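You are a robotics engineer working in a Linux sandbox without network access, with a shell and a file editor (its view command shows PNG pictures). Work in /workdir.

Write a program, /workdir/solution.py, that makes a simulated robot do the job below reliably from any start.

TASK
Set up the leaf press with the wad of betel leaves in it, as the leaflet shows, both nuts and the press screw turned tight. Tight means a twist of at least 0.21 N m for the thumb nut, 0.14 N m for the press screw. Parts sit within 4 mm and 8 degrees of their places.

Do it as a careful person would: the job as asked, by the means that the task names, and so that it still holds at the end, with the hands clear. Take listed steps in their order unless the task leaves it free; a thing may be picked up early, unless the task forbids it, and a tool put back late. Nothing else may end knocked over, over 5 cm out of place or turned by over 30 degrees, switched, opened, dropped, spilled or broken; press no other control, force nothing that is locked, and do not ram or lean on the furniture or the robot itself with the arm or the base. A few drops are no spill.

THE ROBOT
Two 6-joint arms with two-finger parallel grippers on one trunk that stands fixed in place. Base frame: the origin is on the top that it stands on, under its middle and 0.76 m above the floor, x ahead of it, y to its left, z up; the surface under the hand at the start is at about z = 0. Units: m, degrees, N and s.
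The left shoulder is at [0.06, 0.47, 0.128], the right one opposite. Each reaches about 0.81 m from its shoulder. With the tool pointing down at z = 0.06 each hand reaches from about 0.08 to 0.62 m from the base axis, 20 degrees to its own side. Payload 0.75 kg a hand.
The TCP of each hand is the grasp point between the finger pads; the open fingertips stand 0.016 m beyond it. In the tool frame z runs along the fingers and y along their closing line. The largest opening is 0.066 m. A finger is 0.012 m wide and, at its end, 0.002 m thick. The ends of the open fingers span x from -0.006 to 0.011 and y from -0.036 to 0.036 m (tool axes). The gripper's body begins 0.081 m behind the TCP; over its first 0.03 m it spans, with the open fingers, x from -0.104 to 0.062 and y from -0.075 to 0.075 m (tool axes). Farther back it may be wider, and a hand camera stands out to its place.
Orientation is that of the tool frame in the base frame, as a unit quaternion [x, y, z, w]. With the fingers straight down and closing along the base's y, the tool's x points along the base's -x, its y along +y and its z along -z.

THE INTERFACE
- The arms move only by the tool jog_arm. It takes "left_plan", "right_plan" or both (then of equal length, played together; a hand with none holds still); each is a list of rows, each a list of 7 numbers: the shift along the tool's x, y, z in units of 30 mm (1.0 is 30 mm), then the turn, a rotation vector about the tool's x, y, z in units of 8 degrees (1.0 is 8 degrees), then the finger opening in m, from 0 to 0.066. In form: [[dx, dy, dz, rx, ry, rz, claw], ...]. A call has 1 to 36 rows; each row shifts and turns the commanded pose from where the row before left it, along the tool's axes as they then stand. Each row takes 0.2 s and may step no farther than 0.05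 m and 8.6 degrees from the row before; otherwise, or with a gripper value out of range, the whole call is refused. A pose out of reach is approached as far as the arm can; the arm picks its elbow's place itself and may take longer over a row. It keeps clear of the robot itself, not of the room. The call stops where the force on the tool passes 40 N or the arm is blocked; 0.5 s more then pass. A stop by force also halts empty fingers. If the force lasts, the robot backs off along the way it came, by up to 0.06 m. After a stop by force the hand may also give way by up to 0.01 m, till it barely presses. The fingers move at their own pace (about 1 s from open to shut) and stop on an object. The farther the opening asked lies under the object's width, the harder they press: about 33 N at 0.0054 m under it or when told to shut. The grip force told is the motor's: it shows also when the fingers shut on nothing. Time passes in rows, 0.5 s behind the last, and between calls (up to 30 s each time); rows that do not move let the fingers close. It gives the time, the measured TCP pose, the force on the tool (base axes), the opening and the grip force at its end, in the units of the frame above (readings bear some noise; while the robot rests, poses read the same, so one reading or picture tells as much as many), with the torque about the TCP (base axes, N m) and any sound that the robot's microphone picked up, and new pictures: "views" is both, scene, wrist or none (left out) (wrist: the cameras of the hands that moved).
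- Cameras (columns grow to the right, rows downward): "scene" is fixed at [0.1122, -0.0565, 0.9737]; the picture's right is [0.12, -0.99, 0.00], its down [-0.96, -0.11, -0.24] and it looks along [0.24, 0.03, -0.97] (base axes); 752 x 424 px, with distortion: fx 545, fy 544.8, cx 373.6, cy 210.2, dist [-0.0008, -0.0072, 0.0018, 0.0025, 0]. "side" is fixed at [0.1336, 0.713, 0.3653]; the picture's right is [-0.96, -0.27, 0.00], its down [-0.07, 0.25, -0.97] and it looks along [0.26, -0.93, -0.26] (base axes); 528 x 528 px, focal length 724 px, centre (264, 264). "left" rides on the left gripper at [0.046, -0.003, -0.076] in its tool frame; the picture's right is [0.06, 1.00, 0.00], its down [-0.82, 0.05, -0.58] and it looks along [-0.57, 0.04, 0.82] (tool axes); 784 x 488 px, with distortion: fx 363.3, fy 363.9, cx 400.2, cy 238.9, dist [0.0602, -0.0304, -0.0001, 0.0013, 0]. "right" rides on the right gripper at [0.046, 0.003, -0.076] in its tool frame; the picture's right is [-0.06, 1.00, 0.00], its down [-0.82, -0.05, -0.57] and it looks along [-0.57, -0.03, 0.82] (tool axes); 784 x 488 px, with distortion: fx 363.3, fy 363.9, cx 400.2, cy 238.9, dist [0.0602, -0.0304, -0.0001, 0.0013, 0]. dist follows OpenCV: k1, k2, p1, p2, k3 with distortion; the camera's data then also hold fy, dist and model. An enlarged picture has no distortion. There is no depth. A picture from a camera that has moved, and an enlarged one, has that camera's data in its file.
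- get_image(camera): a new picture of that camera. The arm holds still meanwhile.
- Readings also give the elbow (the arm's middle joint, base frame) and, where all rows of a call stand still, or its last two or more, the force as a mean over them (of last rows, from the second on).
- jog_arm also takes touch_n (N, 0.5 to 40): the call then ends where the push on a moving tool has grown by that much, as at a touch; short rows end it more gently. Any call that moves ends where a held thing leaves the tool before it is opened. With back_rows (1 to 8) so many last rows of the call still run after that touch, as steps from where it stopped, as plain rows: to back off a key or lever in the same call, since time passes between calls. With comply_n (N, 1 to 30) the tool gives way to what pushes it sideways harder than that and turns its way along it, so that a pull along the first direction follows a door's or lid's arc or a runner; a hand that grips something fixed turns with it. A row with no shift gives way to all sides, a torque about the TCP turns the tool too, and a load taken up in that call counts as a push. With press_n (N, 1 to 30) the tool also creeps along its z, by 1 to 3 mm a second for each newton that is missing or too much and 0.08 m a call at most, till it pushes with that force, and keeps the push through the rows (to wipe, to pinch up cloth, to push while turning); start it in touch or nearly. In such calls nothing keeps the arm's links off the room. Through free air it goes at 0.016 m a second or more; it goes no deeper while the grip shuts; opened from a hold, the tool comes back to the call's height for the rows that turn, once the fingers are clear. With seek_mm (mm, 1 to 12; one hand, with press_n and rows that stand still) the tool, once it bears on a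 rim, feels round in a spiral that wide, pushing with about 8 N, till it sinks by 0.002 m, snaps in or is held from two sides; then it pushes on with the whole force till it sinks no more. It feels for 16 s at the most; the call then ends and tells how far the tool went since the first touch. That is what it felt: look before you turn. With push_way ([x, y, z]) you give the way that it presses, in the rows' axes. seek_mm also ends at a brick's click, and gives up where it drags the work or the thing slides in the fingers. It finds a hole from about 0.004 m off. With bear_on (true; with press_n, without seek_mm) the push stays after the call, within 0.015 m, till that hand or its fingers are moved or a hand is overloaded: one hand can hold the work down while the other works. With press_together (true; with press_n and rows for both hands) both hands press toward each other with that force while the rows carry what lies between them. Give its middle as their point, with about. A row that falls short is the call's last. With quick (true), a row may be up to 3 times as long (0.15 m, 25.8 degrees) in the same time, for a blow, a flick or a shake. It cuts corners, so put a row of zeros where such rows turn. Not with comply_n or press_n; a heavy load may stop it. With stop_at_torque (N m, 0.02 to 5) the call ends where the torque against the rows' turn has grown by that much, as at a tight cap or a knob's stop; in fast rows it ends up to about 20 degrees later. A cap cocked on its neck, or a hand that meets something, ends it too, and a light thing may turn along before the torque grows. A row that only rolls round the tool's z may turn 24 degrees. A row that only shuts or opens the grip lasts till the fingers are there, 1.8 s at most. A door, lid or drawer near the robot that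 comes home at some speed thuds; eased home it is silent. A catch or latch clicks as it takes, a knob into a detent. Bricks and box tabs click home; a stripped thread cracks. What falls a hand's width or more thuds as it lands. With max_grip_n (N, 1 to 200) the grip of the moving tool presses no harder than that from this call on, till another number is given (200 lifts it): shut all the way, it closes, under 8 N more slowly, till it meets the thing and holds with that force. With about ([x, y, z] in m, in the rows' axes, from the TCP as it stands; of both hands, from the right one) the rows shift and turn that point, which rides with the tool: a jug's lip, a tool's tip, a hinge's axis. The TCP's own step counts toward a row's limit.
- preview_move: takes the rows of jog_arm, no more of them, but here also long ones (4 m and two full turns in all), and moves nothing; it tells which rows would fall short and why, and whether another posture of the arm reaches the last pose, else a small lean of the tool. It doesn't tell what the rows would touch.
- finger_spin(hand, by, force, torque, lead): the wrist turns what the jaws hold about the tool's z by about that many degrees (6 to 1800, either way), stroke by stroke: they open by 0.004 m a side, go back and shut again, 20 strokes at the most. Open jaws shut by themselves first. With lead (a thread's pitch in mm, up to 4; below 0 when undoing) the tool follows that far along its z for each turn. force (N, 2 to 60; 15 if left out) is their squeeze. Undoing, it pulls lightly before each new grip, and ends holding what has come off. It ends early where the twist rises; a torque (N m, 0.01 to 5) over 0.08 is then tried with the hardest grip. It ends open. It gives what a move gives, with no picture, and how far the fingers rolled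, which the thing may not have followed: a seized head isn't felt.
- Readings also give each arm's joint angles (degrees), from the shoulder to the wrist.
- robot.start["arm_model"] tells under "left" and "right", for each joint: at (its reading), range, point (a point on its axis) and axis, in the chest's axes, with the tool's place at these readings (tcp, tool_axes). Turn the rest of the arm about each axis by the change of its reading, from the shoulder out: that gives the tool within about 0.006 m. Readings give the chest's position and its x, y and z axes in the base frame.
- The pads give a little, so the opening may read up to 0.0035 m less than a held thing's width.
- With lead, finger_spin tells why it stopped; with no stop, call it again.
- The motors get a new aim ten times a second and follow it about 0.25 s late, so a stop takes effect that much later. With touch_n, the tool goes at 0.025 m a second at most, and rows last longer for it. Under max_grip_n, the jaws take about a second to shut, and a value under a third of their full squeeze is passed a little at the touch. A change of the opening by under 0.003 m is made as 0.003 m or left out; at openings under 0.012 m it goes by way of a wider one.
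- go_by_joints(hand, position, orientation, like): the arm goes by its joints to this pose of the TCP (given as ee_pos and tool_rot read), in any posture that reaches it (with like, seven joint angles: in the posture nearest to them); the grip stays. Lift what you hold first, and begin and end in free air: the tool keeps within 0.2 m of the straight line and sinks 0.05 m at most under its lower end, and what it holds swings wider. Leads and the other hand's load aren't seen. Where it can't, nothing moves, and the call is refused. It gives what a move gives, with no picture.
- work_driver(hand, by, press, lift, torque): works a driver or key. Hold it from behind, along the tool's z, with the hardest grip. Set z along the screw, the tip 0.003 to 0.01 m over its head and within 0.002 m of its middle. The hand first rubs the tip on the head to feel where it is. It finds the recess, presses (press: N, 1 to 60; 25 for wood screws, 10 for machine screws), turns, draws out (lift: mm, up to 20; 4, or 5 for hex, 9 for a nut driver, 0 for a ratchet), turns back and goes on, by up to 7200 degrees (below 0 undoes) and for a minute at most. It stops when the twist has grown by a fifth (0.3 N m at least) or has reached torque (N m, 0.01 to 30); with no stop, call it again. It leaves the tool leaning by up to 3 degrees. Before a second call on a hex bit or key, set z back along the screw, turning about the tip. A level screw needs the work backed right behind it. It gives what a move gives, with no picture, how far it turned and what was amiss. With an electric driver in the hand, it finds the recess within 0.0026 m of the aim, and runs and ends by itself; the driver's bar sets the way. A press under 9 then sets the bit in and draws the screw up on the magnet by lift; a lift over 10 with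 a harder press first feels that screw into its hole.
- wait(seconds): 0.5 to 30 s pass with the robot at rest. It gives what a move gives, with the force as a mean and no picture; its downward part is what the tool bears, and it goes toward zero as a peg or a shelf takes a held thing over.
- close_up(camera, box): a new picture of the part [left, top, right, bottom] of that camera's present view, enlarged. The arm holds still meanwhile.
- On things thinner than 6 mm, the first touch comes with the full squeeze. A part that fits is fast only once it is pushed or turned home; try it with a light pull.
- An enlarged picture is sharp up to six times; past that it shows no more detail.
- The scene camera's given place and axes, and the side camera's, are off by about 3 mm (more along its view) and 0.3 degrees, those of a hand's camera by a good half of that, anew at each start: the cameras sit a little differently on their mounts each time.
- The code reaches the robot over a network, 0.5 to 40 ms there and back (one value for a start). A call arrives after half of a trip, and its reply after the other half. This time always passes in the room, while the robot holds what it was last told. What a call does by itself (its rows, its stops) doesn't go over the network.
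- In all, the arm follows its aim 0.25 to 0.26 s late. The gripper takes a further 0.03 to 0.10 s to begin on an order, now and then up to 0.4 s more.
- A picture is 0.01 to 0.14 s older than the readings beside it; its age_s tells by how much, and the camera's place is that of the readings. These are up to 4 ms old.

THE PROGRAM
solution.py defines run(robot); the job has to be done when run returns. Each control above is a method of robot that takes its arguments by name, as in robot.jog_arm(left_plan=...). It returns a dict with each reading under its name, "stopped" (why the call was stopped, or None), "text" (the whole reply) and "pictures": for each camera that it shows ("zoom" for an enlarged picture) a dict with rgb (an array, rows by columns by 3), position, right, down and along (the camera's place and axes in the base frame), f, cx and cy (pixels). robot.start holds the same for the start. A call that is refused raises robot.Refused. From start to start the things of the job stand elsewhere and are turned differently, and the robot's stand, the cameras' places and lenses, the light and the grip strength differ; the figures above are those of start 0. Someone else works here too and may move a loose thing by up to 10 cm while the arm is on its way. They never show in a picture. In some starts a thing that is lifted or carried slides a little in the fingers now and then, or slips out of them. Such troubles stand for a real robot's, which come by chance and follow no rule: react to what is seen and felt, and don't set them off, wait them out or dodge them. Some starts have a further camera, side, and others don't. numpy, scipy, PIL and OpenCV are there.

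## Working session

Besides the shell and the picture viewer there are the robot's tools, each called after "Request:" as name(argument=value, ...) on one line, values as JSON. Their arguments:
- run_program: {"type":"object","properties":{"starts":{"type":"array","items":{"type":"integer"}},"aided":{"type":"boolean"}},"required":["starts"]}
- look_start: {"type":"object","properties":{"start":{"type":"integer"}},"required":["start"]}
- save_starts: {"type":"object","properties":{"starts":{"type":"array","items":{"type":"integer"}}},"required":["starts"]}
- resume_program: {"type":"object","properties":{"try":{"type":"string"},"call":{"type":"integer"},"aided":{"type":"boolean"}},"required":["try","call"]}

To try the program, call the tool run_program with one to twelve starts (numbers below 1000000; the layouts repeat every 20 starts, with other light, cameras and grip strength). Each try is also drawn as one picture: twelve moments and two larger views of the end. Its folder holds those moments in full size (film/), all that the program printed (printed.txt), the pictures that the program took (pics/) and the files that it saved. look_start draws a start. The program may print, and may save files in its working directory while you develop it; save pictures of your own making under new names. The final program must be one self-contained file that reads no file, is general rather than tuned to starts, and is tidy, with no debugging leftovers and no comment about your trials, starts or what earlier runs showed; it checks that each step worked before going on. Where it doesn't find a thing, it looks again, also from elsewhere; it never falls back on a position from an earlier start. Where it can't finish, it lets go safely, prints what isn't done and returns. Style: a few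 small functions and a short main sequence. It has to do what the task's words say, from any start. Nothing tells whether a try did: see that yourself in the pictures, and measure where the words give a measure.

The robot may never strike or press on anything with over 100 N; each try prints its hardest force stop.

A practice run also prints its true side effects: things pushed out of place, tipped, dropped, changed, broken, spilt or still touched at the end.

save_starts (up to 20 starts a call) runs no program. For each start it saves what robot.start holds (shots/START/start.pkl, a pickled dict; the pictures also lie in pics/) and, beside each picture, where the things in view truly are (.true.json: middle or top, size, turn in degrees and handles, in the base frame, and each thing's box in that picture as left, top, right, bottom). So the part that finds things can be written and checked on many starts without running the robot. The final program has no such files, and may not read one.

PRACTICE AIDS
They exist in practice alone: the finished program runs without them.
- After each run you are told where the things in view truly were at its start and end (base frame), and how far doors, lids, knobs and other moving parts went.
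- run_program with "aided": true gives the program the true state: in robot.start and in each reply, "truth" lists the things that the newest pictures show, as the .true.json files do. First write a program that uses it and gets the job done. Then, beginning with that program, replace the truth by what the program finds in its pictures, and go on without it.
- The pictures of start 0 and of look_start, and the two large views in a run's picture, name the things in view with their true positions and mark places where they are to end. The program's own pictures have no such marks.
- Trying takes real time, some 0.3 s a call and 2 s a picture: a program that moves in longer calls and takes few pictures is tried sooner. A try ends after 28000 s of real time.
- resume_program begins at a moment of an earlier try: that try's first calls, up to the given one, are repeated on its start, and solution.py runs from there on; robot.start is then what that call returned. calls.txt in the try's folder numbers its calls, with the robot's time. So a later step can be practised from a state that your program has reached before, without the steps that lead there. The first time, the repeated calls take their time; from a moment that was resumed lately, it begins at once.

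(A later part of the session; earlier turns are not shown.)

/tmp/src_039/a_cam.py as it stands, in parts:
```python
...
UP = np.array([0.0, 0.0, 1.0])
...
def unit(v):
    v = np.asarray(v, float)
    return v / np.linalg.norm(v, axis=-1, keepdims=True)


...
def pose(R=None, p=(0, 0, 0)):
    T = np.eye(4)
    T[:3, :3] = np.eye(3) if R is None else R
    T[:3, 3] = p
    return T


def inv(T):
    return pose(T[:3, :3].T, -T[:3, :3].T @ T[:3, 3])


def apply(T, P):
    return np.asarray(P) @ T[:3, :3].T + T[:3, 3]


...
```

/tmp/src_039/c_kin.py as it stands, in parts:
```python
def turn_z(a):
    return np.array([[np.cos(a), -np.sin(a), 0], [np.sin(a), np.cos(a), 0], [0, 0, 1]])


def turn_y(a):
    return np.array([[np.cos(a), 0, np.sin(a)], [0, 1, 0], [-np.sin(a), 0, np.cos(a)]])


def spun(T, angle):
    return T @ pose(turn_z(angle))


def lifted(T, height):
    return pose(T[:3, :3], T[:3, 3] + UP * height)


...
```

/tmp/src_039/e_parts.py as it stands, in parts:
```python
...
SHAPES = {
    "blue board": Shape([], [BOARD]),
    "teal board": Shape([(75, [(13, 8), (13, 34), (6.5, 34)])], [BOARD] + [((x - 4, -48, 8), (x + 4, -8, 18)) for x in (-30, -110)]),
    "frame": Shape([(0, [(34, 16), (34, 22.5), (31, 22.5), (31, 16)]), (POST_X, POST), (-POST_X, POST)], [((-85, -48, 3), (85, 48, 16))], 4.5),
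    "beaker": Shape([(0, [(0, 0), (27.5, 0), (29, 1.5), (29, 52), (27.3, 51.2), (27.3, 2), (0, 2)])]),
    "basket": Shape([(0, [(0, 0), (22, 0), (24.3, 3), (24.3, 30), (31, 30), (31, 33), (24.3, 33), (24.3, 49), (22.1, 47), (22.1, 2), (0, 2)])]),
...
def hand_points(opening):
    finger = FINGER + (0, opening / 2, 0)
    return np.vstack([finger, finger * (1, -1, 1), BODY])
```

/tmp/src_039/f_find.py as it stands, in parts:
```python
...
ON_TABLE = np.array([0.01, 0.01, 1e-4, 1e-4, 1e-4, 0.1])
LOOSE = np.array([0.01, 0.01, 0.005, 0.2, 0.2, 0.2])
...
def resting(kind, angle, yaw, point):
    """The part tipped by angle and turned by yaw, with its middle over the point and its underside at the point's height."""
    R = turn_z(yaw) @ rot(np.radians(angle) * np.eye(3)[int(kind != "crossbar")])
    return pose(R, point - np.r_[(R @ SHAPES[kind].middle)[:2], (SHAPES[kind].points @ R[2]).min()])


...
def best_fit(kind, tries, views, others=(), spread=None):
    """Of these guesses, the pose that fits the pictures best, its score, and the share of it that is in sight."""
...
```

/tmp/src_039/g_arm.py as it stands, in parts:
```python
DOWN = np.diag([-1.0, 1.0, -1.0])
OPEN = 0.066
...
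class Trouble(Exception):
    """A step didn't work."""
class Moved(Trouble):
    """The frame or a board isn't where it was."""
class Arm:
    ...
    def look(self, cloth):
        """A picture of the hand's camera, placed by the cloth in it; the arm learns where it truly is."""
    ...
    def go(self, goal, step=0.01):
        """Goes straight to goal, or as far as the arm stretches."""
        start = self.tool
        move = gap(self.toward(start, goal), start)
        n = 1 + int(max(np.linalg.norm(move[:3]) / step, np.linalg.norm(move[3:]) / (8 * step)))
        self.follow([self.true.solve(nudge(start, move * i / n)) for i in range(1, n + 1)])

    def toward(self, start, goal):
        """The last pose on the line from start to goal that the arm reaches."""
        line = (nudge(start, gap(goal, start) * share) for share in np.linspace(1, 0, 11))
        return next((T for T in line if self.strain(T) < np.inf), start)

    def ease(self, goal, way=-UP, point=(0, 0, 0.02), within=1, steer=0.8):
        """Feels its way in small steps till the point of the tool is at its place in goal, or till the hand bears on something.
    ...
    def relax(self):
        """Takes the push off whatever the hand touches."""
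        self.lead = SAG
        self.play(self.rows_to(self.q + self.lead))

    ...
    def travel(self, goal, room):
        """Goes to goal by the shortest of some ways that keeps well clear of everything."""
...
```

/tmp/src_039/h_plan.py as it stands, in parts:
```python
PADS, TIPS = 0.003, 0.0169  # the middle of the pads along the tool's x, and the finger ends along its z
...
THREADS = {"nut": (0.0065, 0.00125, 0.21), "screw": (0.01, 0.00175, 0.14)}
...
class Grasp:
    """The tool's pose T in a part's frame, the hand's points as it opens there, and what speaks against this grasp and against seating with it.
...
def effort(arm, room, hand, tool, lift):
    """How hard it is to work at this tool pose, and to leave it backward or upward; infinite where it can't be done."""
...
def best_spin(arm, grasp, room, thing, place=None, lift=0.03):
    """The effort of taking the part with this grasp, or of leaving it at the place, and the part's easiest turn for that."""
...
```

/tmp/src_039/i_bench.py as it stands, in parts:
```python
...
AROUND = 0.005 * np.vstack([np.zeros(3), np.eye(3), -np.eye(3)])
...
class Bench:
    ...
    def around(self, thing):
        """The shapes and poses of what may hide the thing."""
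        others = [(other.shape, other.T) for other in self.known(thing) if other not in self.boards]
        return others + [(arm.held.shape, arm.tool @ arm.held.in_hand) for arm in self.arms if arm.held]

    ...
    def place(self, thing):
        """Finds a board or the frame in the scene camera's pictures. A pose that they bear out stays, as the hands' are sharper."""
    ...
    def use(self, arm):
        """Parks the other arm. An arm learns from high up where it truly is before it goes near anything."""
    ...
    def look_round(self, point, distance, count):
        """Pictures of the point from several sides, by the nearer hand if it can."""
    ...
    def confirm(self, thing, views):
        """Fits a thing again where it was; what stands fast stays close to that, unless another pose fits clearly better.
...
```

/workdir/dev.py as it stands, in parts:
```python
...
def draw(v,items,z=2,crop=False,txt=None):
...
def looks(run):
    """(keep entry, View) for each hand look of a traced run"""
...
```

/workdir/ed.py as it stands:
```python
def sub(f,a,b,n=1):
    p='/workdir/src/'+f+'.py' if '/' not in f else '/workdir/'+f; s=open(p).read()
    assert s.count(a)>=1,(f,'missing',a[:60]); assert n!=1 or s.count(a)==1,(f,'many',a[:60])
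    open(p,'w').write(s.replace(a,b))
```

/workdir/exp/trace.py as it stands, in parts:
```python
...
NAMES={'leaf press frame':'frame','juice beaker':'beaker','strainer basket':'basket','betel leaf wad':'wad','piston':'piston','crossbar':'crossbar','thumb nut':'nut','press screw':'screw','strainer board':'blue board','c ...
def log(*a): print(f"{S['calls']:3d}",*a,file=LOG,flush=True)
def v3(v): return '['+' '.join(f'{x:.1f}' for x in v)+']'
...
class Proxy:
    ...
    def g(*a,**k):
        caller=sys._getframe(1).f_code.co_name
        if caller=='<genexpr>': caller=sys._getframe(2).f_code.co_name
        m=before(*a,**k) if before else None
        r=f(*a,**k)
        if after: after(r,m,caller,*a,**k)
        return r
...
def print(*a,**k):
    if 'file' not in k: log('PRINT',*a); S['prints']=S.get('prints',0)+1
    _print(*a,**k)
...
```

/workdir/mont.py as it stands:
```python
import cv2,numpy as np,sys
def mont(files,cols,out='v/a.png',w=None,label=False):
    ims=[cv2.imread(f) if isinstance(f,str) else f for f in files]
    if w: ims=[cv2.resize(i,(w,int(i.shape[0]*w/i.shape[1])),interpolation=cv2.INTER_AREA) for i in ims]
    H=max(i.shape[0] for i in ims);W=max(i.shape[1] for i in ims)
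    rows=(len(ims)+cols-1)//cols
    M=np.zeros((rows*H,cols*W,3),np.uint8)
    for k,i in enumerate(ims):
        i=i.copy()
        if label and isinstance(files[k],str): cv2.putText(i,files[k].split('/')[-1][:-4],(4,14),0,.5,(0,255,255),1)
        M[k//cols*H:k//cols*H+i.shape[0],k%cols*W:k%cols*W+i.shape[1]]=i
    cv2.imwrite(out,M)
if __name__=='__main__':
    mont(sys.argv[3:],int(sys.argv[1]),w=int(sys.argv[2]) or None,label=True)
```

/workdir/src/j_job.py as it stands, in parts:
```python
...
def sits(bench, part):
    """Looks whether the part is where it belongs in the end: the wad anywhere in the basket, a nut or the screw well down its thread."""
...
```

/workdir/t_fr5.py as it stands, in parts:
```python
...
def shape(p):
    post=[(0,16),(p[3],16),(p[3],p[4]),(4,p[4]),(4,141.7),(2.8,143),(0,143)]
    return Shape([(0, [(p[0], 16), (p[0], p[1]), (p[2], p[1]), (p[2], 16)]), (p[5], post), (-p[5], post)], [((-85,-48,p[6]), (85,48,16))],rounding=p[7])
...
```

```bash
cd /workdir && cat > exp/drag.py <<'E'
S['cap']=3000; S['pcap']=40
def tr(n):
    t=[t for t in S['truth'] if NAMES.get(t['name'])==n]
    return np.array(t[0]['centre'])*1000 if t else np.full(3,np.nan)
def mount(bench,piston):
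    wad=bench.parts[4]; S['part']=wad; basket=bench.parts[1]
    pokes=[Grasp('wad',pose(turn_y(np.radians(lean))@DOWN,(0,0,.0177))@pose(p=(-PADS,side*.03,-TIPS)),OPEN,OPEN) for lean in (0,8,-8) for side in (1,-1)]
    rng=np.random.default_rng(0); off=None
    room=bench.room(wad); wad.T=wad.seat.T
    holds=[(a,g) for g in pokes for a in bench.arms]; E=[best_spin(a,g,room,wad,lift=.04) for a,g in holds]
    log('efforts',[round(e[0],1) for e in E])
    i=int(np.argmin([e[0] for e in E])); arm,g=holds[i]; bench.use(arm); arm.claw=OPEN
    tool=spun(wad.T,E[i][1])@g.T; tip=apply(inv(g.T),(0,0,.0177))
    arm.travel(arm.toward(tool,lifted(tool,.045)),bench.room())
    for n in range(10):
        arm.look(bench.cloth); off=(tr('wad')-tr('basket'))*(1,1,0)/1000
        want=np.zeros(3) if np.linalg.norm(off)>.002 else turn_z(rng.uniform(0,6.3))[0]*.004
        d=want-off; depth=(.002,.001,.003)[n%3]
        left=arm.ease(pose(p=-d/2-UP*depth)@tool,point=tip)
        arm.look(bench.cloth); a=tr('wad'); f0=arm.force.copy(); t0=arm.tool
        arm.go(pose(p=d)@arm.tool,step=.002); f1=arm.force.copy(); moved=(arm.tool-t0)[:3,3]*1000
        arm.look(bench.cloth); b=tr('wad')
        arm.go(lifted(arm.tool,.012)); arm.look(bench.cloth)
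        log('DRAG',f'depth {depth*1000:.0f} left {left*1000:.1f} off',v3(off*1000),'asked',v3(d*1000),'hand',v3(moved),'wad',v3(b-a),'z',a[2],'F',v3(f0),v3(f1),'now',v3(tr('wad')-tr('basket')),'basket',v3(tr('basket')))
    arm.go(lifted(arm.tool,.04))
    raise SystemError
E
./rs 039_start109 151 exp/drag.py
```

```text
(no output)
```

Request:
resume_program(try="039_start109", call=151, aided=true)

```text
start 109: the program ran to its end; ended at 353 s after 118 calls; force stops 0; side effects: none; picture: runs/040_start109/film.png
truly, at the start (base frame, m): leaf press frame middle [0.259, -0.1, 0.072], turned -106.0 degrees; juice beaker middle [0.152, 0.082, 0.034], turned 126.0 degrees; strainer basket middle [0.272, 0.035, 0.031], turned 6.0 degrees; betel leaf wad middle [0.352, 0.069, 0.017], turned 24.0 degrees; piston middle [0.418, 0.083, 0.03], turned -115.0 degrees; crossbar middle [0.183, -0.353, 0.013], turned 170.0 degrees; thumb nut middle [0.324, -0.309, 0.015], turned -173.0 degrees; thumb nut middle [0.248, -0.237, 0.015], turned 24.0 degrees; press screw middle [0.422, -0.29, 0.029], turned -73.0 degrees; strainer board middle [0.303, 0.098, 0.004], turned -88.0 degrees; crossbar board middle [0.296, -0.291, 0.017], turned -91.0 degrees; steel cup of fennel seeds middle [0.33, -0.4, 0.02], turned -90.0 degrees; steel cup of rock sugar middle [0.42, -0.405, 0.02], turned -90.0 degrees; steel cup of cardamom pods middle [0.365, -0.485, 0.02], turned -90.0 degrees; leaflet middle [0.597, -0.143, 0.133], turned -92.0 degrees; fresh betel leaf middle [0.347, 0.266, 0.005], its own corners [[0.309, 0.305, 0.005], [0.295, 0.256, 0.006], [0.352, 0.24, 0.005], [0.366, 0.287, 0.004]], 100% lying open
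truly, at the end (base frame, m): leaf press frame middle [0.259, -0.1, 0.072], turned -106.0 degrees; juice beaker middle [0.26, -0.101, 0.042], turned 51.0 degrees; strainer basket middle [0.261, -0.1, 0.063], turned 117.0 degrees; betel leaf wad middle [0.26, -0.101, 0.051], turned -37.0 degrees; piston middle [0.418, 0.083, 0.03], turned -115.0 degrees; crossbar middle [0.183, -0.353, 0.013], turned 170.0 degrees; thumb nut middle [0.324, -0.309, 0.015], turned -173.0 degrees; thumb nut middle [0.248, -0.237, 0.015], turned 24.0 degrees; press screw middle [0.422, -0.29, 0.029], turned -73.0 degrees; strainer board middle [0.303, 0.098, 0.004], turned -88.0 degrees; crossbar board middle [0.296, -0.291, 0.017], turned -91.0 degrees; steel cup of fennel seeds middle [0.33, -0.4, 0.02], turned -90.0 degrees; steel cup of cardamom pods middle [0.365, -0.485, 0.02], turned -90.0 degrees; steel cup of rock sugar middle [0.42, -0.405, 0.02], turned -90.0 degrees; leaflet middle [0.597, -0.143, 0.133], turned -92.0 degrees; side plate middle [0.26, -0.685, 0.01], turned -90.0 degrees
dev cap
```

```bash
cd /workdir && grep "DRAG\|efforts\|ease\|Trace\|Error" runs/040_start109/log.txt | cut -c1-230
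```

```text
151 efforts [np.float64(inf), np.float64(inf), np.float64(inf), np.float64(inf), np.float64(inf), np.float64(inf), np.float64(inf), np.float64(inf), np.float64(inf), np.float64(inf), np.float64(inf), np.float64(inf)]
163   ease left 2.7 [-1.4 1.2 -2.7][0.3 0.2 -0.1] 36.6/2.0/1 31.6/0.3/1 24.7/1.6/1 19.0/0.9/1 12.6/0.8/1 9.3/0.8/1 3.3/0.3/1 6.5/0.5/0 2.7/1.9/8
168 DRAG depth 2 left 2.7 off [0.0 4.0 -0.0] asked [0.0 -4.0 0.0] hand [0.9 -2.7 0.9] wad [1.0 -3.0 0.0] z 51.0 F [-0.6 -0.1 8.1] [-4.4 13.3 0.9] now [1.0 2.0 -12.0] basket [261.0 -101.0 63.0]
174   ease left 1.7 [-0.2 0.3 -1.7][0.0 0.1 -0.1] 2.5/2.1/2 2.3/1.3/3 2.6/1.9/-1 3.1/2.4/1 1.7/0.3/9
179 DRAG depth 1 left 1.7 off [1.0 2.0 -0.0] asked [-1.0 -2.0 0.0] hand [-0.3 0.4 0.7] wad [0.0 1.0 1.0] z 50.0 F [3.5 -9.2 8.8] [-4.2 13.4 -0.3] now [-1.0 5.0 -12.0] basket [261.0 -99.0 63.0]
186   ease left 4.0 [-1.0 1.3 -4.0][0.8 0.4 0.0] 4.4/1.3/2 4.1/1.3/3 4.1/0.4/5 4.4/1.4/2 4.1/1.9/4 4.0/1.7/8
191 DRAG depth 3 left 4.0 off [-1.0 5.0 -0.0] asked [1.0 -5.0 0.0] hand [0.8 -2.1 0.1] wad [0.0 -2.0 1.0] z 50.0 F [4.9 -12.5 7.7] [-4.5 12.9 6.7] now [0.0 3.0 -12.0] basket [261.0 -100.0 63.0]
196   ease left 1.8 [-0.4 0.4 -1.8][0.4 0.2 0.0] 2.8/1.6/4 2.7/1.2/4 2.7/0.2/2 1.8/0.5/12
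201 DRAG depth 2 left 1.8 off [0.0 3.0 -0.0] asked [0.0 -3.0 0.0] hand [0.5 -1.6 1.1] wad [1.0 -2.0 1.0] z 50.0 F [2.9 -8.0 11.9] [-4.1 11.6 4.4] now [0.0 3.0 -12.0] basket [261.0 -100.0 63.0]
211   ease left 0.7 [-0.2 0.3 -0.7][0.6 0.2 0.2] 1.8/1.5/3 1.8/0.6/2 2.0/0.6/0 1.8/0.6/1 1.5/0.4/6 1.6/0.4/3 1.6/0.5/5 1.4/0.7/6 0.7/0.3/12
216 DRAG depth 1 left 0.7 off [0.0 3.0 -0.0] asked [0.0 -3.0 0.0] hand [0.2 -1.3 1.1] wad [0.0 -1.0 0.0] z 50.0 F [3.8 -8.8 12.2] [-4.1 13.1 4.9] now [-2.0 3.0 -12.0] basket [261.0 -100.0 63.0]
219   ease left 3.8 [1.7 -0.1 -3.8][-0.1 -0.3 -0.2] 3.9/2.3/4 3.8/1.7/5
224 DRAG depth 3 left 3.8 off [-2.0 3.0 -0.0] asked [2.0 -3.0 0.0] hand [1.7 -3.4 0.2] wad [2.0 -3.0 0.0] z 51.0 F [-2.5 5.9 5.1] [-5.1 14.0 3.0] now [-1.0 1.0 -12.0] basket [261.0 -100.0 63.0]
230   ease left 3.1 [-0.5 1.4 -3.1][0.1 -0.1 -0.2] 3.1/0.0/3 3.1/0.4/4 2.8/0.4/5 2.9/0.3/1 3.1/1.5/10
235 DRAG depth 2 left 3.1 off [-1.0 1.0 -0.0] asked [-1.6 2.1 0.0] hand [-0.8 1.8 -0.6] wad [-1.0 1.0 0.0] z 51.0 F [-0.3 -0.7 10.4] [5.8 -13.4 5.1] now [-2.0 4.0 -12.0] basket [261.0 -100.0 63.0]
241   ease left 1.7 [0.8 0.8 -1.7][0.0 0.4 0.3] 2.0/0.1/2 2.3/0.9/2 2.1/0.9/-1 2.0/1.2/4 1.7/1.1/5
246 DRAG depth 1 left 1.7 off [-2.0 4.0 -0.0] asked [2.0 -4.0 0.0] hand [1.3 -3.2 0.2] wad [2.0 -3.0 0.0] z 51.0 F [5.0 -12.7 5.2] [-5.0 12.8 0.9] now [-1.0 0.0 -12.0] basket [261.0 -100.0 63.0]
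250   ease left 4.0 [-0.1 -0.8 -4.0][0.1 0.2 -0.2] 4.1/2.5/2 3.8/1.0/3 4.0/0.8/5
255 DRAG depth 3 left 4.0 off [-1.0 0.0 -0.0] asked [0.5 -4.0 0.0] hand [1.6 -3.7 0.2] wad [1.0 -3.0 0.0] z 51.0 F [-0.4 -1.7 5.4] [-5.8 13.9 1.2] now [0.0 -1.0 -12.0] basket [261.0 -100.0 63.0]
263   ease left 2.8 [-0.4 0.6 -2.8][0.3 0.0 -0.2] 3.5/2.1/2 3.2/1.4/1 3.1/1.5/5 3.0/1.5/4 3.1/0.7/2 2.8/0.7/2 2.8/0.7/5
268 DRAG depth 2 left 2.8 off [0.0 -1.0 -0.0] asked [3.9 -0.0 0.0] hand [1.0 -1.0 0.1] wad [0.0 -1.0 1.0] z 50.0 F [-3.0 8.4 5.2] [-1.1 0.7 6.6] now [-1.0 -1.0 -12.0] basket [261.0 -100.0 63.0]
```

```bash
cd /workdir && cat > t_wad3.py <<'E'
from dev import *
def get(tr,n):
    t=[t for t in tr if NAMES.get(t['name'])==n]; return np.array(t[0]['centre']) if t else np.full(3,np.nan)
rows=[]; ims=[]
for run in sorted(r[5:] for p in sys.argv[1:] for r in glob.glob(f'runs/{p}*')):
    L=list(looks(run)); K=[k for k,_ in L]
    idx=[i for i,k in enumerate(K) if k['held'] and k['held'][0]=='wad']
    if not idx or idx[-1]+2>=len(K): continue
    i=idx[-1]; a=K[i+2]; views=[L[i+1][1](),L[i+2][1]()]; th=dict(a['things'])
    oth=lambda n:[(SHAPES[k],T) for k,T in a['things'] if k!=n and 'board' not in k]
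    bas=best_fit('basket',[th['basket']],views,oth('basket'),ON_TABLE)[0]
    home=th['basket']@pose(p=(0,0,.002)); true=(get(a['truth'],'wad')-get(a['truth'],'basket'))[:2]*1000
    T,s,_=best_fit('wad',[home],views,oth('wad'),LOOSE)
    T2,s2,_=best_fit('wad',[pose(p=d)@home for d in AROUND*(.7,.7,0)][:6],views,oth('wad'),LOOSE)
    T3,s3,_=best_fit('wad',[pose(p=d)@home for d in AROUND*(.7,.7,0)][:6],views,oth('wad'),ON_TABLE)
    e=lambda T,B:(T-B)[:2,3]*1000-true
    edge=[resting('wad',90,yaw,home[:3,3]+d) for yaw in range(0,180,30) for d in (AROUND*(1,1,0))[[0,1,2,4,5]] for yaw in [np.radians(yaw)]]
    Te,se,_=best_fit('wad',edge,views,oth('wad'),LOOSE)
    print(run[-7:],'true',true,'err now',e(T,th['basket']),'refit basket',e(T,bas),'tries',e(T2,bas),'fixed z',e(T3,bas),f'{s:.2f} {s2:.2f} {s3:.2f} dz {(T2-home)[2,3]*1000:.1f} on edge {se:.2f}')
    rows.append([*e(T,th['basket']),*e(T,bas),*e(T2,bas),*e(T3,bas)])
    if len(ims)<12 or '91' in run: ims+=[draw(v,[(SHAPES['wad'],T2)],3,crop=160,txt=run[-3:]) for v in views]
rows=np.array(rows); print(np.nanmean(rows,0),np.nanstd(rows,0)); mont(ims,7)
E
./py t_wad3.py 032 033 034 039
```

```text
start49 true [ 1.00  1.00] err now [ 0.09  0.20] refit basket [ 0.09  0.13] tries [ 0.09  0.12] fixed z [ 0.15 -0.15] 0.23 0.23 0.20 dz 1.4 on edge 0.16
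start50 true [ 3.00  3.00] err now [ 1.21 -0.18] refit basket [ 0.71 -0.47] tries [ 0.71 -0.47] fixed z [ 0.53 -0.69] 0.53 0.53 0.53 dz 0.8 on edge 0.23
start51 true [ 0.00  1.00] err now [-0.92  0.40] refit basket [-1.01  0.32] tries [-1.01  0.32] fixed z [-0.93  0.43] 0.27 0.27 0.28 dz -0.3 on edge 0.22
start54 true [ 1.00  0.00] err now [-0.43  0.76] refit basket [-0.48  0.58] tries [-0.46  0.60] fixed z [-0.62  0.45] 0.30 0.31 0.30 dz 1.0 on edge 0.24
start57 true [ 5.00 -2.00] err now [-1.63  0.42] refit basket [-1.52  0.54] tries [-1.51  0.55] fixed z [-2.00  0.71] 0.42 0.42 0.36 dz 1.9 on edge 0.26
start55 true [ 3.00  1.00] err now [-1.85 -0.72] refit basket [-1.63 -1.03] tries [-1.63 -1.03] fixed z [-1.63 -1.03] 0.41 0.41 0.40 dz -0.0 on edge 0.24
start58 true [-1.00 -4.00] err now [ 0.82  1.05] refit basket [ 0.95  0.83] tries [ 0.95  0.82] fixed z [ 0.69  0.55] 0.28 0.28 0.27 dz 1.3 on edge 0.22
start59 true [ 1.00  0.00] err now [-0.98  1.51] refit basket [-0.83  1.18] tries [-0.83  1.18] fixed z [-0.21  2.18] 0.25 0.25 0.24 dz 3.1 on edge 0.27
start71 true [-2.00 -1.00] err now [-1.20  0.32] refit basket [-0.06  0.85] tries [-0.06  0.85] fixed z [ 0.31  0.18] 0.28 0.28 0.27 dz 2.4 on edge 0.20
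start72 true [-2.00  5.00] err now [ 0.54 -1.83] refit basket [ 0.61 -0.13] tries [ 0.61 -0.13] fixed z [ 0.94  0.37] 0.24 0.24 0.22 dz 2.4 on edge 0.16
start77 true [ 1.00  1.00] err now [-0.84 -0.64] refit basket [-0.42 -0.99] tries [-0.42 -0.99] fixed z [-2.40 -0.07] 0.26 0.26 0.22 dz 4.2 on edge 0.23
start44 true [ 0.00  1.00] err now [ 0.41  0.06] refit basket [ 0.45  0.10] tries [ 0.45  0.10] fixed z [ 0.46  0.23] 0.30 0.30 0.30 dz 0.6 on edge 0.19
start47 true [ 0.00  2.00] err now [ 0.92  2.25] refit basket [ 0.63 -0.08] tries [ 0.63 -0.08] fixed z [ 0.46 -0.56] 0.46 0.46 0.47 dz 1.5 on edge 0.25
start78 true [ 4.00  1.00] err now [ 0.00 -0.35] refit basket [ 0.22 -0.51] tries [ 0.21 -0.49] fixed z [ 0.24 -0.75] 0.36 0.36 0.36 dz 0.7 on edge 0.21
start91 true [-1.00  5.00] err now [-1.55 -3.86] refit basket [-1.60 -3.71] tries [-1.60 -3.71] fixed z [-1.58 -3.63] 0.17 0.17 0.17 dz -0.6 on edge 0.24
start92 true [ 0.00 -4.00] err now [ 0.57  0.58] refit basket [ 0.57  0.44] tries [ 0.57  0.44] fixed z [ 0.57  0.48] 0.29 0.29 0.29 dz -0.2 on edge 0.20
start97 true [-3.00  1.00] err now [-0.25  0.35] refit basket [-0.36  0.29] tries [-0.36  0.29] fixed z [-0.09 -0.47] 0.29 0.29 0.24 dz 1.9 on edge 0.24
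tart100 true [ 2.00  1.00] err now [ 0.02 -0.17] refit basket [-0.43  0.31] tries [-0.43  0.31] fixed z [-0.56  0.52] 0.24 0.24 0.22 dz 1.9 on edge 0.19
tart101 true [ 0.00  2.00] err now [ 0.21 -0.90] refit basket [ 0.09 -0.93] tries [ 0.09 -0.94] fixed z [ 0.09 -1.00] 0.47 0.47 0.47 dz 0.2 on edge 0.26
tart109 true [ 0.00  4.00] err now [-0.21  1.57] refit basket [ 0.45  0.52] tries [ 0.45  0.51] fixed z [ 0.71 -1.12] 0.31 0.31 0.25 dz 2.8 on edge 0.21
tart111 true [ 2.00  3.00] err now [-0.91 -0.33] refit basket [-0.79 -0.25] tries [-0.80 -0.26] fixed z [-0.68 -0.10] 0.24 0.24 0.22 dz 1.5 on edge 0.16
tart116 true [ 0.00  3.00] err now [ 0.73 -0.45] refit basket [-0.11 -0.50] tries [-0.11 -0.50] fixed z [-0.11 -0.49] 0.25 0.25 0.25 dz 0.6 on edge 0.14
tart117 true [ 2.00 -1.00] err now [-0.14 -0.33] refit basket [-0.18 -0.45] tries [-0.17 -0.45] fixed z [-0.70  0.04] 0.37 0.37 0.36 dz 1.8 on edge 0.26
[-0.23 -0.01 -0.20 -0.13 -0.20 -0.13 -0.28 -0.17] [ 0.85  1.20  0.74  0.97  0.74  0.97  0.90  1.03]
```

View /workdir/v/a.png

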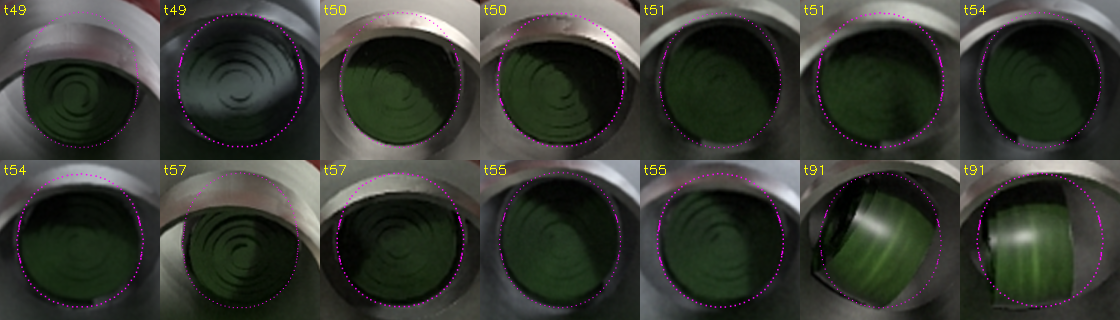

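```bash
cd /workdir && cat > e.py <<'E'
from ed import sub
sub('i_bench','''    def sight(self, place, view):
        """Fits the place's host again, and for a thread the stud or the hole itself."""
        for host in dict.fromkeys([self.frame, place.host]):
            if not self.confirm(host, [view]):
                raise Moved(f"the {host.kind} has moved")
        if self.busy.held.kind in THREADS:
''','''    def confirm_hosts(self, place, views):
        for host in dict.fromkeys([self.frame, place.host]):
            if not self.confirm(host, views):
                raise Moved(f"the {host.kind} has moved")

    def sight(self, place, view):
        """Fits the place's host again, and for a thread the stud or the hole itself."""
        self.confirm_hosts(place, [view])
        host = place.host
        if self.busy.held.kind in THREADS:
''')
sub('j_job','''    if not bench.confirm(bench.frame, views):
        raise Moved("the frame has moved")
''','''    bench.confirm_hosts(part.seat, views)
''')
sub('h_plan','''def stands(room, kind):''','''def fingertip(arms, room, spots):
    """The arm, and the tool's pose about a spot, that suit best to bring one end of the open fingers down on each of these spots."""
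    hand, costs = hand_points(OPEN), []
    ways = [(arm, pose(turn_z(yaw) @ turn_y(lean) @ DOWN) @ pose(p=(-PADS, side * (OPEN / 2 + 0.006), -TIPS)))
            for arm in arms for yaw in SPINS for lean in (0, 0.14, -0.14) for side in (1, -1)]
    costs = [max(effort(arm, room, hand, pose(p=spot) @ tool, 0.035) for spot in spots) for arm, tool in ways]
    if min(costs) == np.inf:
        raise Trouble("no finger gets into the basket")
    return ways[np.argmin(costs)]


def stands(room, kind):''')
sub('h_plan','''    hand, costs = hand_points(OPEN), []
''','''    hand = hand_points(OPEN)
''')
E
./py e.py; cat > exp/drag.py <<'E'
S['cap']=3000; S['pcap']=40
def tr(n):
    t=[t for t in S['truth'] if NAMES.get(t['name'])==n]
    return np.array(t[0]['centre'])*1000 if t else np.full(3,np.nan)
def stroke(bench, wad, spots, depth):
    arm, tool = fingertip(bench.arms, bench.room(wad), spots)
    bench.use(arm)
    start, arm.claw = pose(p=spots[0]) @ tool, OPEN
    arm.travel(arm.toward(start, lifted(start, 0.045)), bench.room())
    arm.look(bench.cloth); a=tr('wad'); off=a-tr('basket')
    arm.ease(lifted(start, 0.004), within=0.0015)
    left=arm.ease(lifted(start, -depth), steer=0.2); f0=arm.force.copy(); t0=arm.tool
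    arm.go(pose(p=spots[1]-spots[0]) @ arm.tool, 0.002); f1=arm.force.copy(); moved=(arm.tool-t0)[:3,3]*1000
    arm.look(bench.cloth); b=tr('wad')
    if RELAX: arm.relax()
    arm.go(lifted(arm.tool, 0.045))
    arm.look(bench.cloth)
    log('DRAG',arm.side[0],f'relax {RELAX} depth {depth*1000:.1f} left {left*1000:.1f} off',v3(off[:2]),'asked',v3((spots[1]-spots[0])[:2]*1000),'hand',v3(moved),'wad',v3(b-a),'then',v3(tr('wad')-b),'Fz',f0[2],f1[2],'basket',v3(tr('basket')))
def mount(bench,piston):
    global RELAX
    wad=bench.parts[4]; S['part']=wad; rng=np.random.default_rng(0)
    sits(bench,wad)
    for n in range(12):
        off=(wad.T-wad.seat.T)[:3,3]*(1,1,0); log('DRAG seen',v3(off*1000),'true',v3(tr('wad')-tr('basket')))
        want=np.zeros(3) if np.linalg.norm(off)>.002 else turn_z(rng.uniform(0,6.3))[0]*.004
        d=want-off; top=apply(wad.seat.T,(0,0,.0177)); RELAX=n%2
        stroke(bench,wad,[top-d/2,top+d/2],(0,0,.001,.001)[n%4])
        sits(bench,wad)
    raise SystemError
E
./rs 039_start109 151 exp/drag.py
```

```text
(no output)
```

Request:
resume_program(try="039_start109", call=151, aided=true)

```text
start 109: the program ran to its end; ended at 509 s after 259 calls; force stops 0; side effects: none; picture: runs/041_start109/film.png
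truly, at the start (base frame, m): leaf press frame middle [0.259, -0.1, 0.072], turned -106.0 degrees; juice beaker middle [0.152, 0.082, 0.034], turned 126.0 degrees; strainer basket middle [0.272, 0.035, 0.031], turned 6.0 degrees; betel leaf wad middle [0.352, 0.069, 0.017], turned 24.0 degrees; piston middle [0.418, 0.083, 0.03], turned -115.0 degrees; crossbar middle [0.183, -0.353, 0.013], turned 170.0 degrees; thumb nut middle [0.324, -0.309, 0.015], turned -173.0 degrees; thumb nut middle [0.248, -0.237, 0.015], turned 24.0 degrees; press screw middle [0.422, -0.29, 0.029], turned -73.0 degrees; strainer board middle [0.303, 0.098, 0.004], turned -88.0 degrees; crossbar board middle [0.296, -0.291, 0.017], turned -91.0 degrees; steel cup of fennel seeds middle [0.33, -0.4, 0.02], turned -90.0 degrees; steel cup of rock sugar middle [0.42, -0.405, 0.02], turned -90.0 degrees; steel cup of cardamom pods middle [0.365, -0.485, 0.02], turned -90.0 degrees; leaflet middle [0.597, -0.143, 0.133], turned -92.0 degrees; fresh betel leaf middle [0.347, 0.266, 0.005], its own corners [[0.309, 0.305, 0.005], [0.295, 0.256, 0.006], [0.352, 0.24, 0.005], [0.366, 0.287, 0.004]], 100% lying open
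truly, at the end (base frame, m): leaf press frame middle [0.259, -0.1, 0.072], turned -106.0 degrees; juice beaker middle [0.26, -0.099, 0.042], turned 51.0 degrees; strainer basket middle [0.261, -0.098, 0.063], turned 117.0 degrees; betel leaf wad middle [0.264, -0.098, 0.051], turned -36.0 degrees; piston middle [0.418, 0.083, 0.03], turned -115.0 degrees; crossbar middle [0.183, -0.353, 0.013], turned 170.0 degrees; thumb nut middle [0.324, -0.309, 0.015], turned -173.0 degrees; thumb nut middle [0.248, -0.237, 0.015], turned 24.0 degrees; press screw middle [0.422, -0.29, 0.029], turned -73.0 degrees; crossbar board middle [0.296, -0.291, 0.017], turned -91.0 degrees; strainer board middle [0.303, 0.098, 0.004], turned -88.0 degrees; napkin middle [0.26, 0.535, 0.002], its own corners [[0.183, 0.603, 0.001], [0.182, 0.597, 0.002], [0.187, 0.598, 0.003], [0.189, 0.6, 0.004]], 27% lying open; fresh betel leaf middle [0.349, 0.344, 0.005], its own corners [[0.291, 0.361, 0.004], [0.306, 0.302, 0.006], [0.362, 0.312, 0.005], [0.345, 0.379, 0.004]], 100% lying open; steel thali middle [0.32, 0.31, 0.012], turned -90.0 degrees; fresh betel leaf middle [0.271, 0.305, 0.005], its own corners [[0.247, 0.248, 0.004], [0.305, 0.254, 0.005], [0.275, 0.37, 0.004], [0.271, 0.37, 0.004]], 100% lying open; fresh betel leaf middle [0.347, 0.266, 0.005], its own corners [[0.309, 0.305, 0.005], [0.295, 0.256, 0.006], [0.352, 0.24, 0.005], [0.366, 0.287, 0.004]], 100% lying open
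dev cap
```

```bash
cd /workdir && grep "DRAG\|PRINT\|ease\|Trace\|Error" runs/041_start109/log.txt | cut -c1-200
```

```text
154 DRAG seen [1.9 5.4 0.0] true [0.0 4.0 -12.0]
163   ease left 0.8 [-0.4 0.2 -0.8][0.1 -0.1 -0.1] 32.7/2.1/1 27.7/0.5/2 21.2/1.8/2 15.6/0.5/2 9.1/2.1/2 2.8/0.3/1 0.8/0.4/1
166   ease left 1.4 [-0.6 -0.5 -1.4][-0.1 0.0 -0.0] 2.2/0.4/3 1.7/0.7/6 1.4/0.8/9
170 DRAG r relax 0 depth 0.0 left 1.4 off [0.0 4.0] asked [-1.9 -5.4] hand [-1.9 -4.6 0.4] wad [-2.0 -5.0 0.0] then [0.0 -1.0 0.0] Fz 8.7 1.8 basket [260.0 -99.0 63.0]
173 DRAG seen [-1.4 -2.2 0.0] true [-2.0 -2.0 -12.0]
182   ease left 0.2 [0.2 -0.5 -0.2][-0.3 -0.1 -0.1] 30.8/1.0/3 25.8/0.8/3 20.0/1.2/2 14.1/0.9/2 8.1/0.7/3 1.8/0.6/2 0.2/0.5/2
186   ease left 1.0 [-0.5 -1.2 -1.0][-0.4 0.0 -0.1] 2.3/0.9/4 1.8/1.1/5 1.2/1.2/6 1.0/1.3/8
191 DRAG r relax 1 depth 0.0 left 1.0 off [-2.0 -2.0] asked [1.4 2.2] hand [0.9 1.3 0.3] wad [1.0 2.0 0.0] then [1.0 -1.0 0.0] Fz 8.2 3.4 basket [260.0 -99.0 63.0]
194 DRAG seen [0.2 -1.7 0.0] true [0.0 -1.0 -12.0]
204   ease left 0.1 [0.3 0.0 -0.1][-0.0 0.1 0.1] 33.5/0.5/2 27.6/1.3/2 21.1/0.3/2 14.4/1.8/1 9.2/0.3/2 3.0/0.0/3 1.7/0.1/2 0.1/0.3/2
207   ease left 1.7 [-0.7 -2.1 -1.7][-0.5 0.2 0.1] 2.7/0.6/4 2.0/1.9/6 1.7/2.2/10
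211 DRAG r relax 0 depth 1.0 left 1.7 off [0.0 -1.0] asked [-2.8 4.7] hand [-0.3 3.3 0.4] wad [1.0 4.0 0.0] then [-1.0 1.0 0.0] Fz 10.1 4.0 basket [260.0 -99.0 63.0]
214 DRAG seen [1.0 3.4 0.0] true [0.0 4.0 -12.0]
223   ease left -0.6 [0.0 1.2 0.6][0.2 0.1 -0.1] 30.3/1.6/-0 26.3/0.7/2 20.2/0.7/3 13.3/0.9/3 8.1/0.6/3 2.5/1.0/3 -0.6/1.2/2
225   ease left 2.3 [-0.2 0.4 -2.3][0.0 0.1 -0.1] 2.5/1.1/3 2.3/0.4/6
230 DRAG r relax 1 depth 1.0 left 2.3 off [0.0 4.0] asked [-1.0 -3.4] hand [-1.9 -2.5 0.4] wad [-1.0 -2.0 0.0] then [2.0 -1.0 0.0] Fz 6.4 1.5 basket [260.0 -99.0 63.0]
233 DRAG seen [0.5 0.6 0.0] true [1.0 1.0 -12.0]
245   ease left -0.2 [1.0 0.2 0.2][-0.1 -0.0 -0.3] 32.6/1.2/2 26.5/1.1/2 19.9/0.8/3 13.7/0.6/2 6.8/0.7/2 3.7/0.6/3 -1.3/1.6/1 6.6/1.6/-4 3.0/0.6/0 -0.2/1.0/1
248   ease left 1.4 [0.6 -0.7 -1.4][-0.3 -0.0 -0.4] 2.0/0.9/2 1.7/1.0/5 1.4/1.0/7
252 DRAG r relax 0 depth 0.0 left 1.4 off [1.0 1.0] asked [-1.1 -4.5] hand [-0.9 -2.1 0.5] wad [-1.0 -1.0 0.0] then [0.0 -1.0 0.0] Fz 6.8 2.5 basket [260.0 -99.0 63.0]
255 DRAG seen [-0.0 -1.9 0.0] true [0.0 -1.0 -12.0]
264   ease left -0.7 [0.5 1.4 0.7][0.5 -0.3 -0.1] 31.8/0.9/3 26.4/0.2/2 19.7/0.3/2 14.0/0.1/3 8.0/0.6/2 1.2/0.4/2 -0.7/1.5/2
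267   ease left 0.9 [-0.1 -0.4 -0.9][-0.1 -0.1 0.1] 1.8/1.3/2 1.6/0.9/4 0.9/0.4/9
272 DRAG r relax 1 depth 0.0 left 0.9 off [0.0 -1.0] asked [3.9 0.9] hand [4.0 1.8 1.5] wad [2.0 3.0 0.0] then [0.0 0.0 0.0] Fz 9.1 0.5 basket [260.0 -99.0 63.0]
275 DRAG seen [1.9 1.3 0.0] true [2.0 2.0 -12.0]
289   ease left 0.1 [0.6 0.6 -0.1][-0.1 -0.0 0.2] 33.4/1.0/3 25.1/0.8/1 20.2/0.3/2 13.9/0.4/3 8.6/0.4/2 2.4/0.7/2 -2.1/2.7/1 8.3/2.4/-4 3.6/1.6/2 0.3/1.6/2 5.3/0.8/-3 0.1/0.8/-1
292   ease left 2.3 [0.3 0.3 -2.3][-0.2 0.1 0.2] 3.5/0.2/3 2.7/0.5/5 2.3/0.4/7
296 DRAG r relax 0 depth 1.0 left 2.3 off [2.0 2.0] asked [-1.9 -1.3] hand [-0.1 -0.1 0.4] wad [-1.0 -1.0 0.0] then [0.0 0.0 0.0] Fz 7.1 5.3 basket [260.0 -99.0 63.0]
299 DRAG seen [0.5 0.7 0.0] true [1.0 1.0 -12.0]
311   ease left -0.1 [0.2 0.1 0.1][-0.1 -0.1 -0.1] 31.5/1.3/2 27.7/2.5/2 20.5/0.9/2 14.6/1.7/3 8.3/1.0/3 2.7/1.2/2 -1.6/1.9/1 6.7/0.9/-4 3.1/1.2/3 -0.1/0.2/2
314   ease left 2.1 [0.2 -0.5 -2.1][-0.3 0.1 -0.2] 3.2/0.3/4 2.1/0.4/9 2.1/0.5/9
319 DRAG r relax 1 depth 1.0 left 2.1 off [1.0 1.0] asked [3.4 -1.1] hand [1.9 2.2 0.6] wad [2.0 3.0 0.0] then [1.0 -1.0 0.0] Fz 8.9 3.9 basket [261.0 -99.0 63.0]
322 DRAG seen [3.2 2.5 0.0] true [3.0 3.0 -12.0]
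332   ease left -1.7 [-0.0 -0.4 1.7][-0.2 0.1 0.1] 32.1/2.0/3 24.8/1.2/2 18.9/0.6/3 14.1/1.0/3 8.9/0.8/2 3.3/0.4/3 1.1/0.5/2 -1.7/0.5/3
335   ease left 1.3 [-0.2 -0.9 -1.3][-0.3 0.2 0.1] 2.1/0.5/4 1.6/0.7/6 1.3/0.9/10
339 DRAG r relax 0 depth 0.0 left 1.3 off [3.0 3.0] asked [-3.2 -2.5] hand [-1.9 -1.7 0.7] wad [-2.0 -1.0 0.0] then [-1.0 -1.0 0.0] Fz 9.6 2.7 basket [261.0 -99.0 63.0]
342 DRAG seen [0.9 1.0 0.0] true [0.0 1.0 -12.0]
353   ease left 0.4 [0.5 -0.1 -0.4][-0.3 -0.1 0.2] 29.1/1.6/2 26.6/0.6/3 20.9/0.3/3 15.0/0.5/3 9.3/0.7/2 3.7/0.3/3 -1.7/2.0/2 5.3/0.8/-4 0.4/0.5/1
357   ease left 1.6 [-0.5 -1.6 -1.6][-0.4 -0.0 0.2] 2.3/0.6/3 2.0/0.6/3 1.8/1.4/5 1.6/1.7/8
362 DRAG r relax 1 depth 0.0 left 1.6 off [0.0 1.0] asked [0.7 2.6] hand [0.5 2.0 0.3] wad [2.0 4.0 0.0] then [1.0 -2.0 0.0] Fz 7.8 2.5 basket [261.0 -98.0 63.0]
365 DRAG seen [2.9 2.9 0.0] true [3.0 2.0 -12.0]
378   ease left 0.4 [0.2 0.1 -0.4][-0.2 0.2 -0.2] 32.8/1.9/2 27.4/2.6/3 21.0/0.9/2 15.5/0.4/3 9.1/1.2/3 3.2/2.0/3 1.3/0.1/3 -1.6/1.6/2 6.0/1.1/-3 2.1/1.2/-1 0.4/0.3/3
381   ease left 2.6 [-0.3 0.2 -2.6][-0.3 0.3 -0.1] 3.3/0.6/5 2.7/0.3/8 2.6/0.4/9
385 DRAG r relax 0 depth 1.0 left 2.6 off [3.0 2.0] asked [-2.9 -2.9] hand [-0.5 -0.9 0.9] wad [0.0 0.0 0.0] then [-1.0 -2.0 0.0] Fz 8.6 4.4 basket [261.0 -98.0 63.0]
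388 DRAG seen [2.9 0.5 0.0] true [2.0 0.0 -12.0]
398   ease left -0.8 [0.4 -0.9 0.8][-0.0 -0.0 -0.1] 32.1/0.6/2 24.3/0.6/2 20.1/0.7/3 14.0/0.7/3 8.9/0.4/2 2.6/0.8/2 2.0/0.8/-1 -0.8/1.0/0
402   ease left 2.2 [0.0 -1.8 -2.2][-0.7 -0.0 0.1] 2.1/1.0/8 1.9/1.1/10 2.0/1.3/10 2.2/1.8/12
407 DRAG r relax 1 depth 1.0 left 2.2 off [2.0 0.0] asked [-2.9 -0.5] hand [-0.2 -0.6 0.6] wad [1.0 1.0 0.0] then [0.0 -1.0 0.0] Fz 11.7 3.4 basket [261.0 -98.0 63.0]
```

```bash
cd /workdir && cat > exp/topple.py <<'E'
S['cap']=3000; S['pcap']=40
def tr(n):
    t=[t for t in S['truth'] if NAMES.get(t['name'])==n]
    return np.array(t[0]['centre'])*1000 if t else np.full(3,np.nan)
def state():
    t=[t for t in S['truth'] if 'wad' in t['name']]
    return v3(tr('wad')-tr('basket'))+(f" t{t[0].get('tilt',0):.0f} y{t[0]['yaw']:.0f}" if t else '')+' basket '+v3(tr('basket'))
def mount(bench,piston):
    wad=bench.parts[4]; S['part']=wad; home=wad.seat.T
    views=bench.look_round(apply(home,2*wad.shape.middle),.2,2)
    edge=[resting('wad',90,yaw,home[:3,3]+d) for yaw in SPINS[:12:2] for d in (AROUND*(1,1,0))[[0,1,2,4,5]]]
    T,s,_=best_fit('wad',edge,views,bench.around(wad),LOOSE); wad.T=T
    axis=unit(T[:3,2]*(1,1,0)); off=(wad.middle-home[:3,3])*(1,1,0); axis*=-np.sign(axis@off)
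    log('DRAG on edge',f'{s:.2f}',v3(off*1000),'axis',v3(axis*10),state())
    floor=home[:3,3]+UP*.0015
    spots=[floor+off-axis*.005+UP*.032, floor+axis*.009+UP*.02]
    arm,tool=fingertip(bench.arms,bench.room(wad),spots); bench.use(arm); arm.claw=OPEN
    log('DRAG tool y',v3(tool[:3,1]*10),'z',v3(tool[:3,2]*10),arm.side)
    arm.travel(arm.toward(pose(p=spots[0])@tool,pose(p=spots[0]+UP*.03)@tool),bench.room()); arm.look(bench.cloth)
    arm.ease(pose(p=spots[0]+UP*.004)@tool,within=.0015)
    for u in np.linspace(0,1.15,9):
        spot=spots[0]+(spots[1]-spots[0])*u*(1,1,0)
        if u:
            d=(pose(p=spot)@tool-arm.tool)[:3,3]*(1,1,0); arm.go(pose(p=d)@arm.tool,.002)
        f1=arm.force.copy(); arm.look(bench.cloth); s1=state()
        left=arm.ease(pose(p=np.r_[spot[:2],floor[2]+.02])@tool,steer=.2); arm.look(bench.cloth)
        log('DRAG',f'u {u:.2f} at {(spot-floor)@axis*1000+5:.0f} F',v3(f1),s1,f'| down to {left*1000+20:.1f} F',v3(arm.force),state())
    arm.go(lifted(arm.tool,.045)); arm.look(bench.cloth); log('DRAG end',state())
    raise SystemError
E
ls runs/034_start91/*.pkl | tr '\n' ' '; ./rs 034_start91 132 exp/topple.py
```

```text
runs/034_start91/ck132.pkl runs/034_start91/ck47.pkl runs/034_start91/ck9.pkl runs/034_start91/ck95.pkl runs/034_start91/cloth.pkl runs/034_start91/keep.pkl 
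```

Request:
resume_program(try="034_start91", call=132, aided=true)

```text
start 91: the program ran to its end; ended at 255 s after 57 calls; force stops 1, the hardest at 40 N; side effects: press wad broken; picture: runs/042_start91/film.png
truly, at the start (base frame, m): leaf press frame middle [0.35, 0.033, 0.072], turned -88.0 degrees; juice beaker middle [0.213, 0.254, 0.034], turned -66.0 degrees; strainer basket middle [0.33, 0.25, 0.033], turned -90.0 degrees; betel leaf wad middle [0.403, 0.227, 0.017], turned 67.0 degrees; piston middle [0.472, 0.281, 0.03], turned -90.0 degrees; crossbar middle [0.242, -0.158, 0.021], turned 78.0 degrees; thumb nut middle [0.35, -0.098, 0.015], turned -117.0 degrees; thumb nut middle [0.301, -0.101, 0.015], turned -94.0 degrees; press screw middle [0.464, -0.144, 0.029], turned -29.0 degrees; strainer board middle [0.355, 0.25, 0.004], turned -90.0 degrees; crossbar board middle [0.338, -0.134, 0.017], turned -94.0 degrees; fresh betel leaf middle [0.397, 0.416, 0.005], its own corners [[0.359, 0.455, 0.005], [0.345, 0.406, 0.006], [0.402, 0.39, 0.005], [0.416, 0.437, 0.004]], 100% lying open; steel cup of fennel seeds middle [0.38, -0.25, 0.02], turned -90.0 degrees; fresh betel leaf middle [0.321, 0.455, 0.005], its own corners [[0.297, 0.398, 0.004], [0.355, 0.404, 0.005], [0.325, 0.52, 0.004], [0.321, 0.52, 0.004]], 100% lying open; steel thali middle [0.37, 0.46, 0.012], turned -90.0 degrees; leaflet middle [0.632, 0.012, 0.133], turned -89.0 degrees
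truly, at the end (base frame, m): leaf press frame middle [0.35, 0.033, 0.072], turned -88.0 degrees; juice beaker middle [0.35, 0.032, 0.042], turned -106.0 degrees; strainer basket middle [0.351, 0.031, 0.063], turned -106.0 degrees; betel leaf wad middle [0.353, 0.027, 0.054], turned 20.0 degrees; piston middle [0.472, 0.281, 0.03], turned -90.0 degrees; crossbar middle [0.242, -0.158, 0.021], turned 78.0 degrees; thumb nut middle [0.35, -0.098, 0.015], turned -117.0 degrees; thumb nut middle [0.301, -0.101, 0.015], turned -94.0 degrees; press screw middle [0.464, -0.144, 0.029], turned -29.0 degrees; fresh betel leaf middle [0.321, 0.455, 0.005], its own corners [[0.297, 0.398, 0.004], [0.355, 0.404, 0.005], [0.325, 0.52, 0.004], [0.321, 0.52, 0.004]], 100% lying open; side plate middle [0.31, -0.535, 0.01], turned -90.0 degrees; steel thali middle [0.37, 0.46, 0.012], turned -90.0 degrees; fresh betel leaf middle [0.399, 0.494, 0.005], its own corners [[0.341, 0.511, 0.004], [0.356, 0.452, 0.006], [0.412, 0.462, 0.005], [0.395, 0.529, 0.004]], 100% lying open; fresh betel leaf middle [0.397, 0.416, 0.005], its own corners [[0.359, 0.455, 0.005], [0.345, 0.406, 0.006], [0.402, 0.39, 0.005], [0.416, 0.437, 0.004]], 100% lying open; steel cup of cardamom pods middle [0.415, -0.335, 0.02], turned -90.0 degrees; napkin middle [0.31, 0.685, 0.002], its own corners [[0.233, 0.753, 0.001], [0.232, 0.747, 0.002], [0.237, 0.748, 0.003], [0.239, 0.75, 0.004]], 27% lying open
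Stopped: stopped in row 3 (left hand): the force on the tool passed its limit at 40 N (the readings are from after the stop); the commanded pose is now the measured one. Not done: piston, crossbar, nut, nut, screw
```

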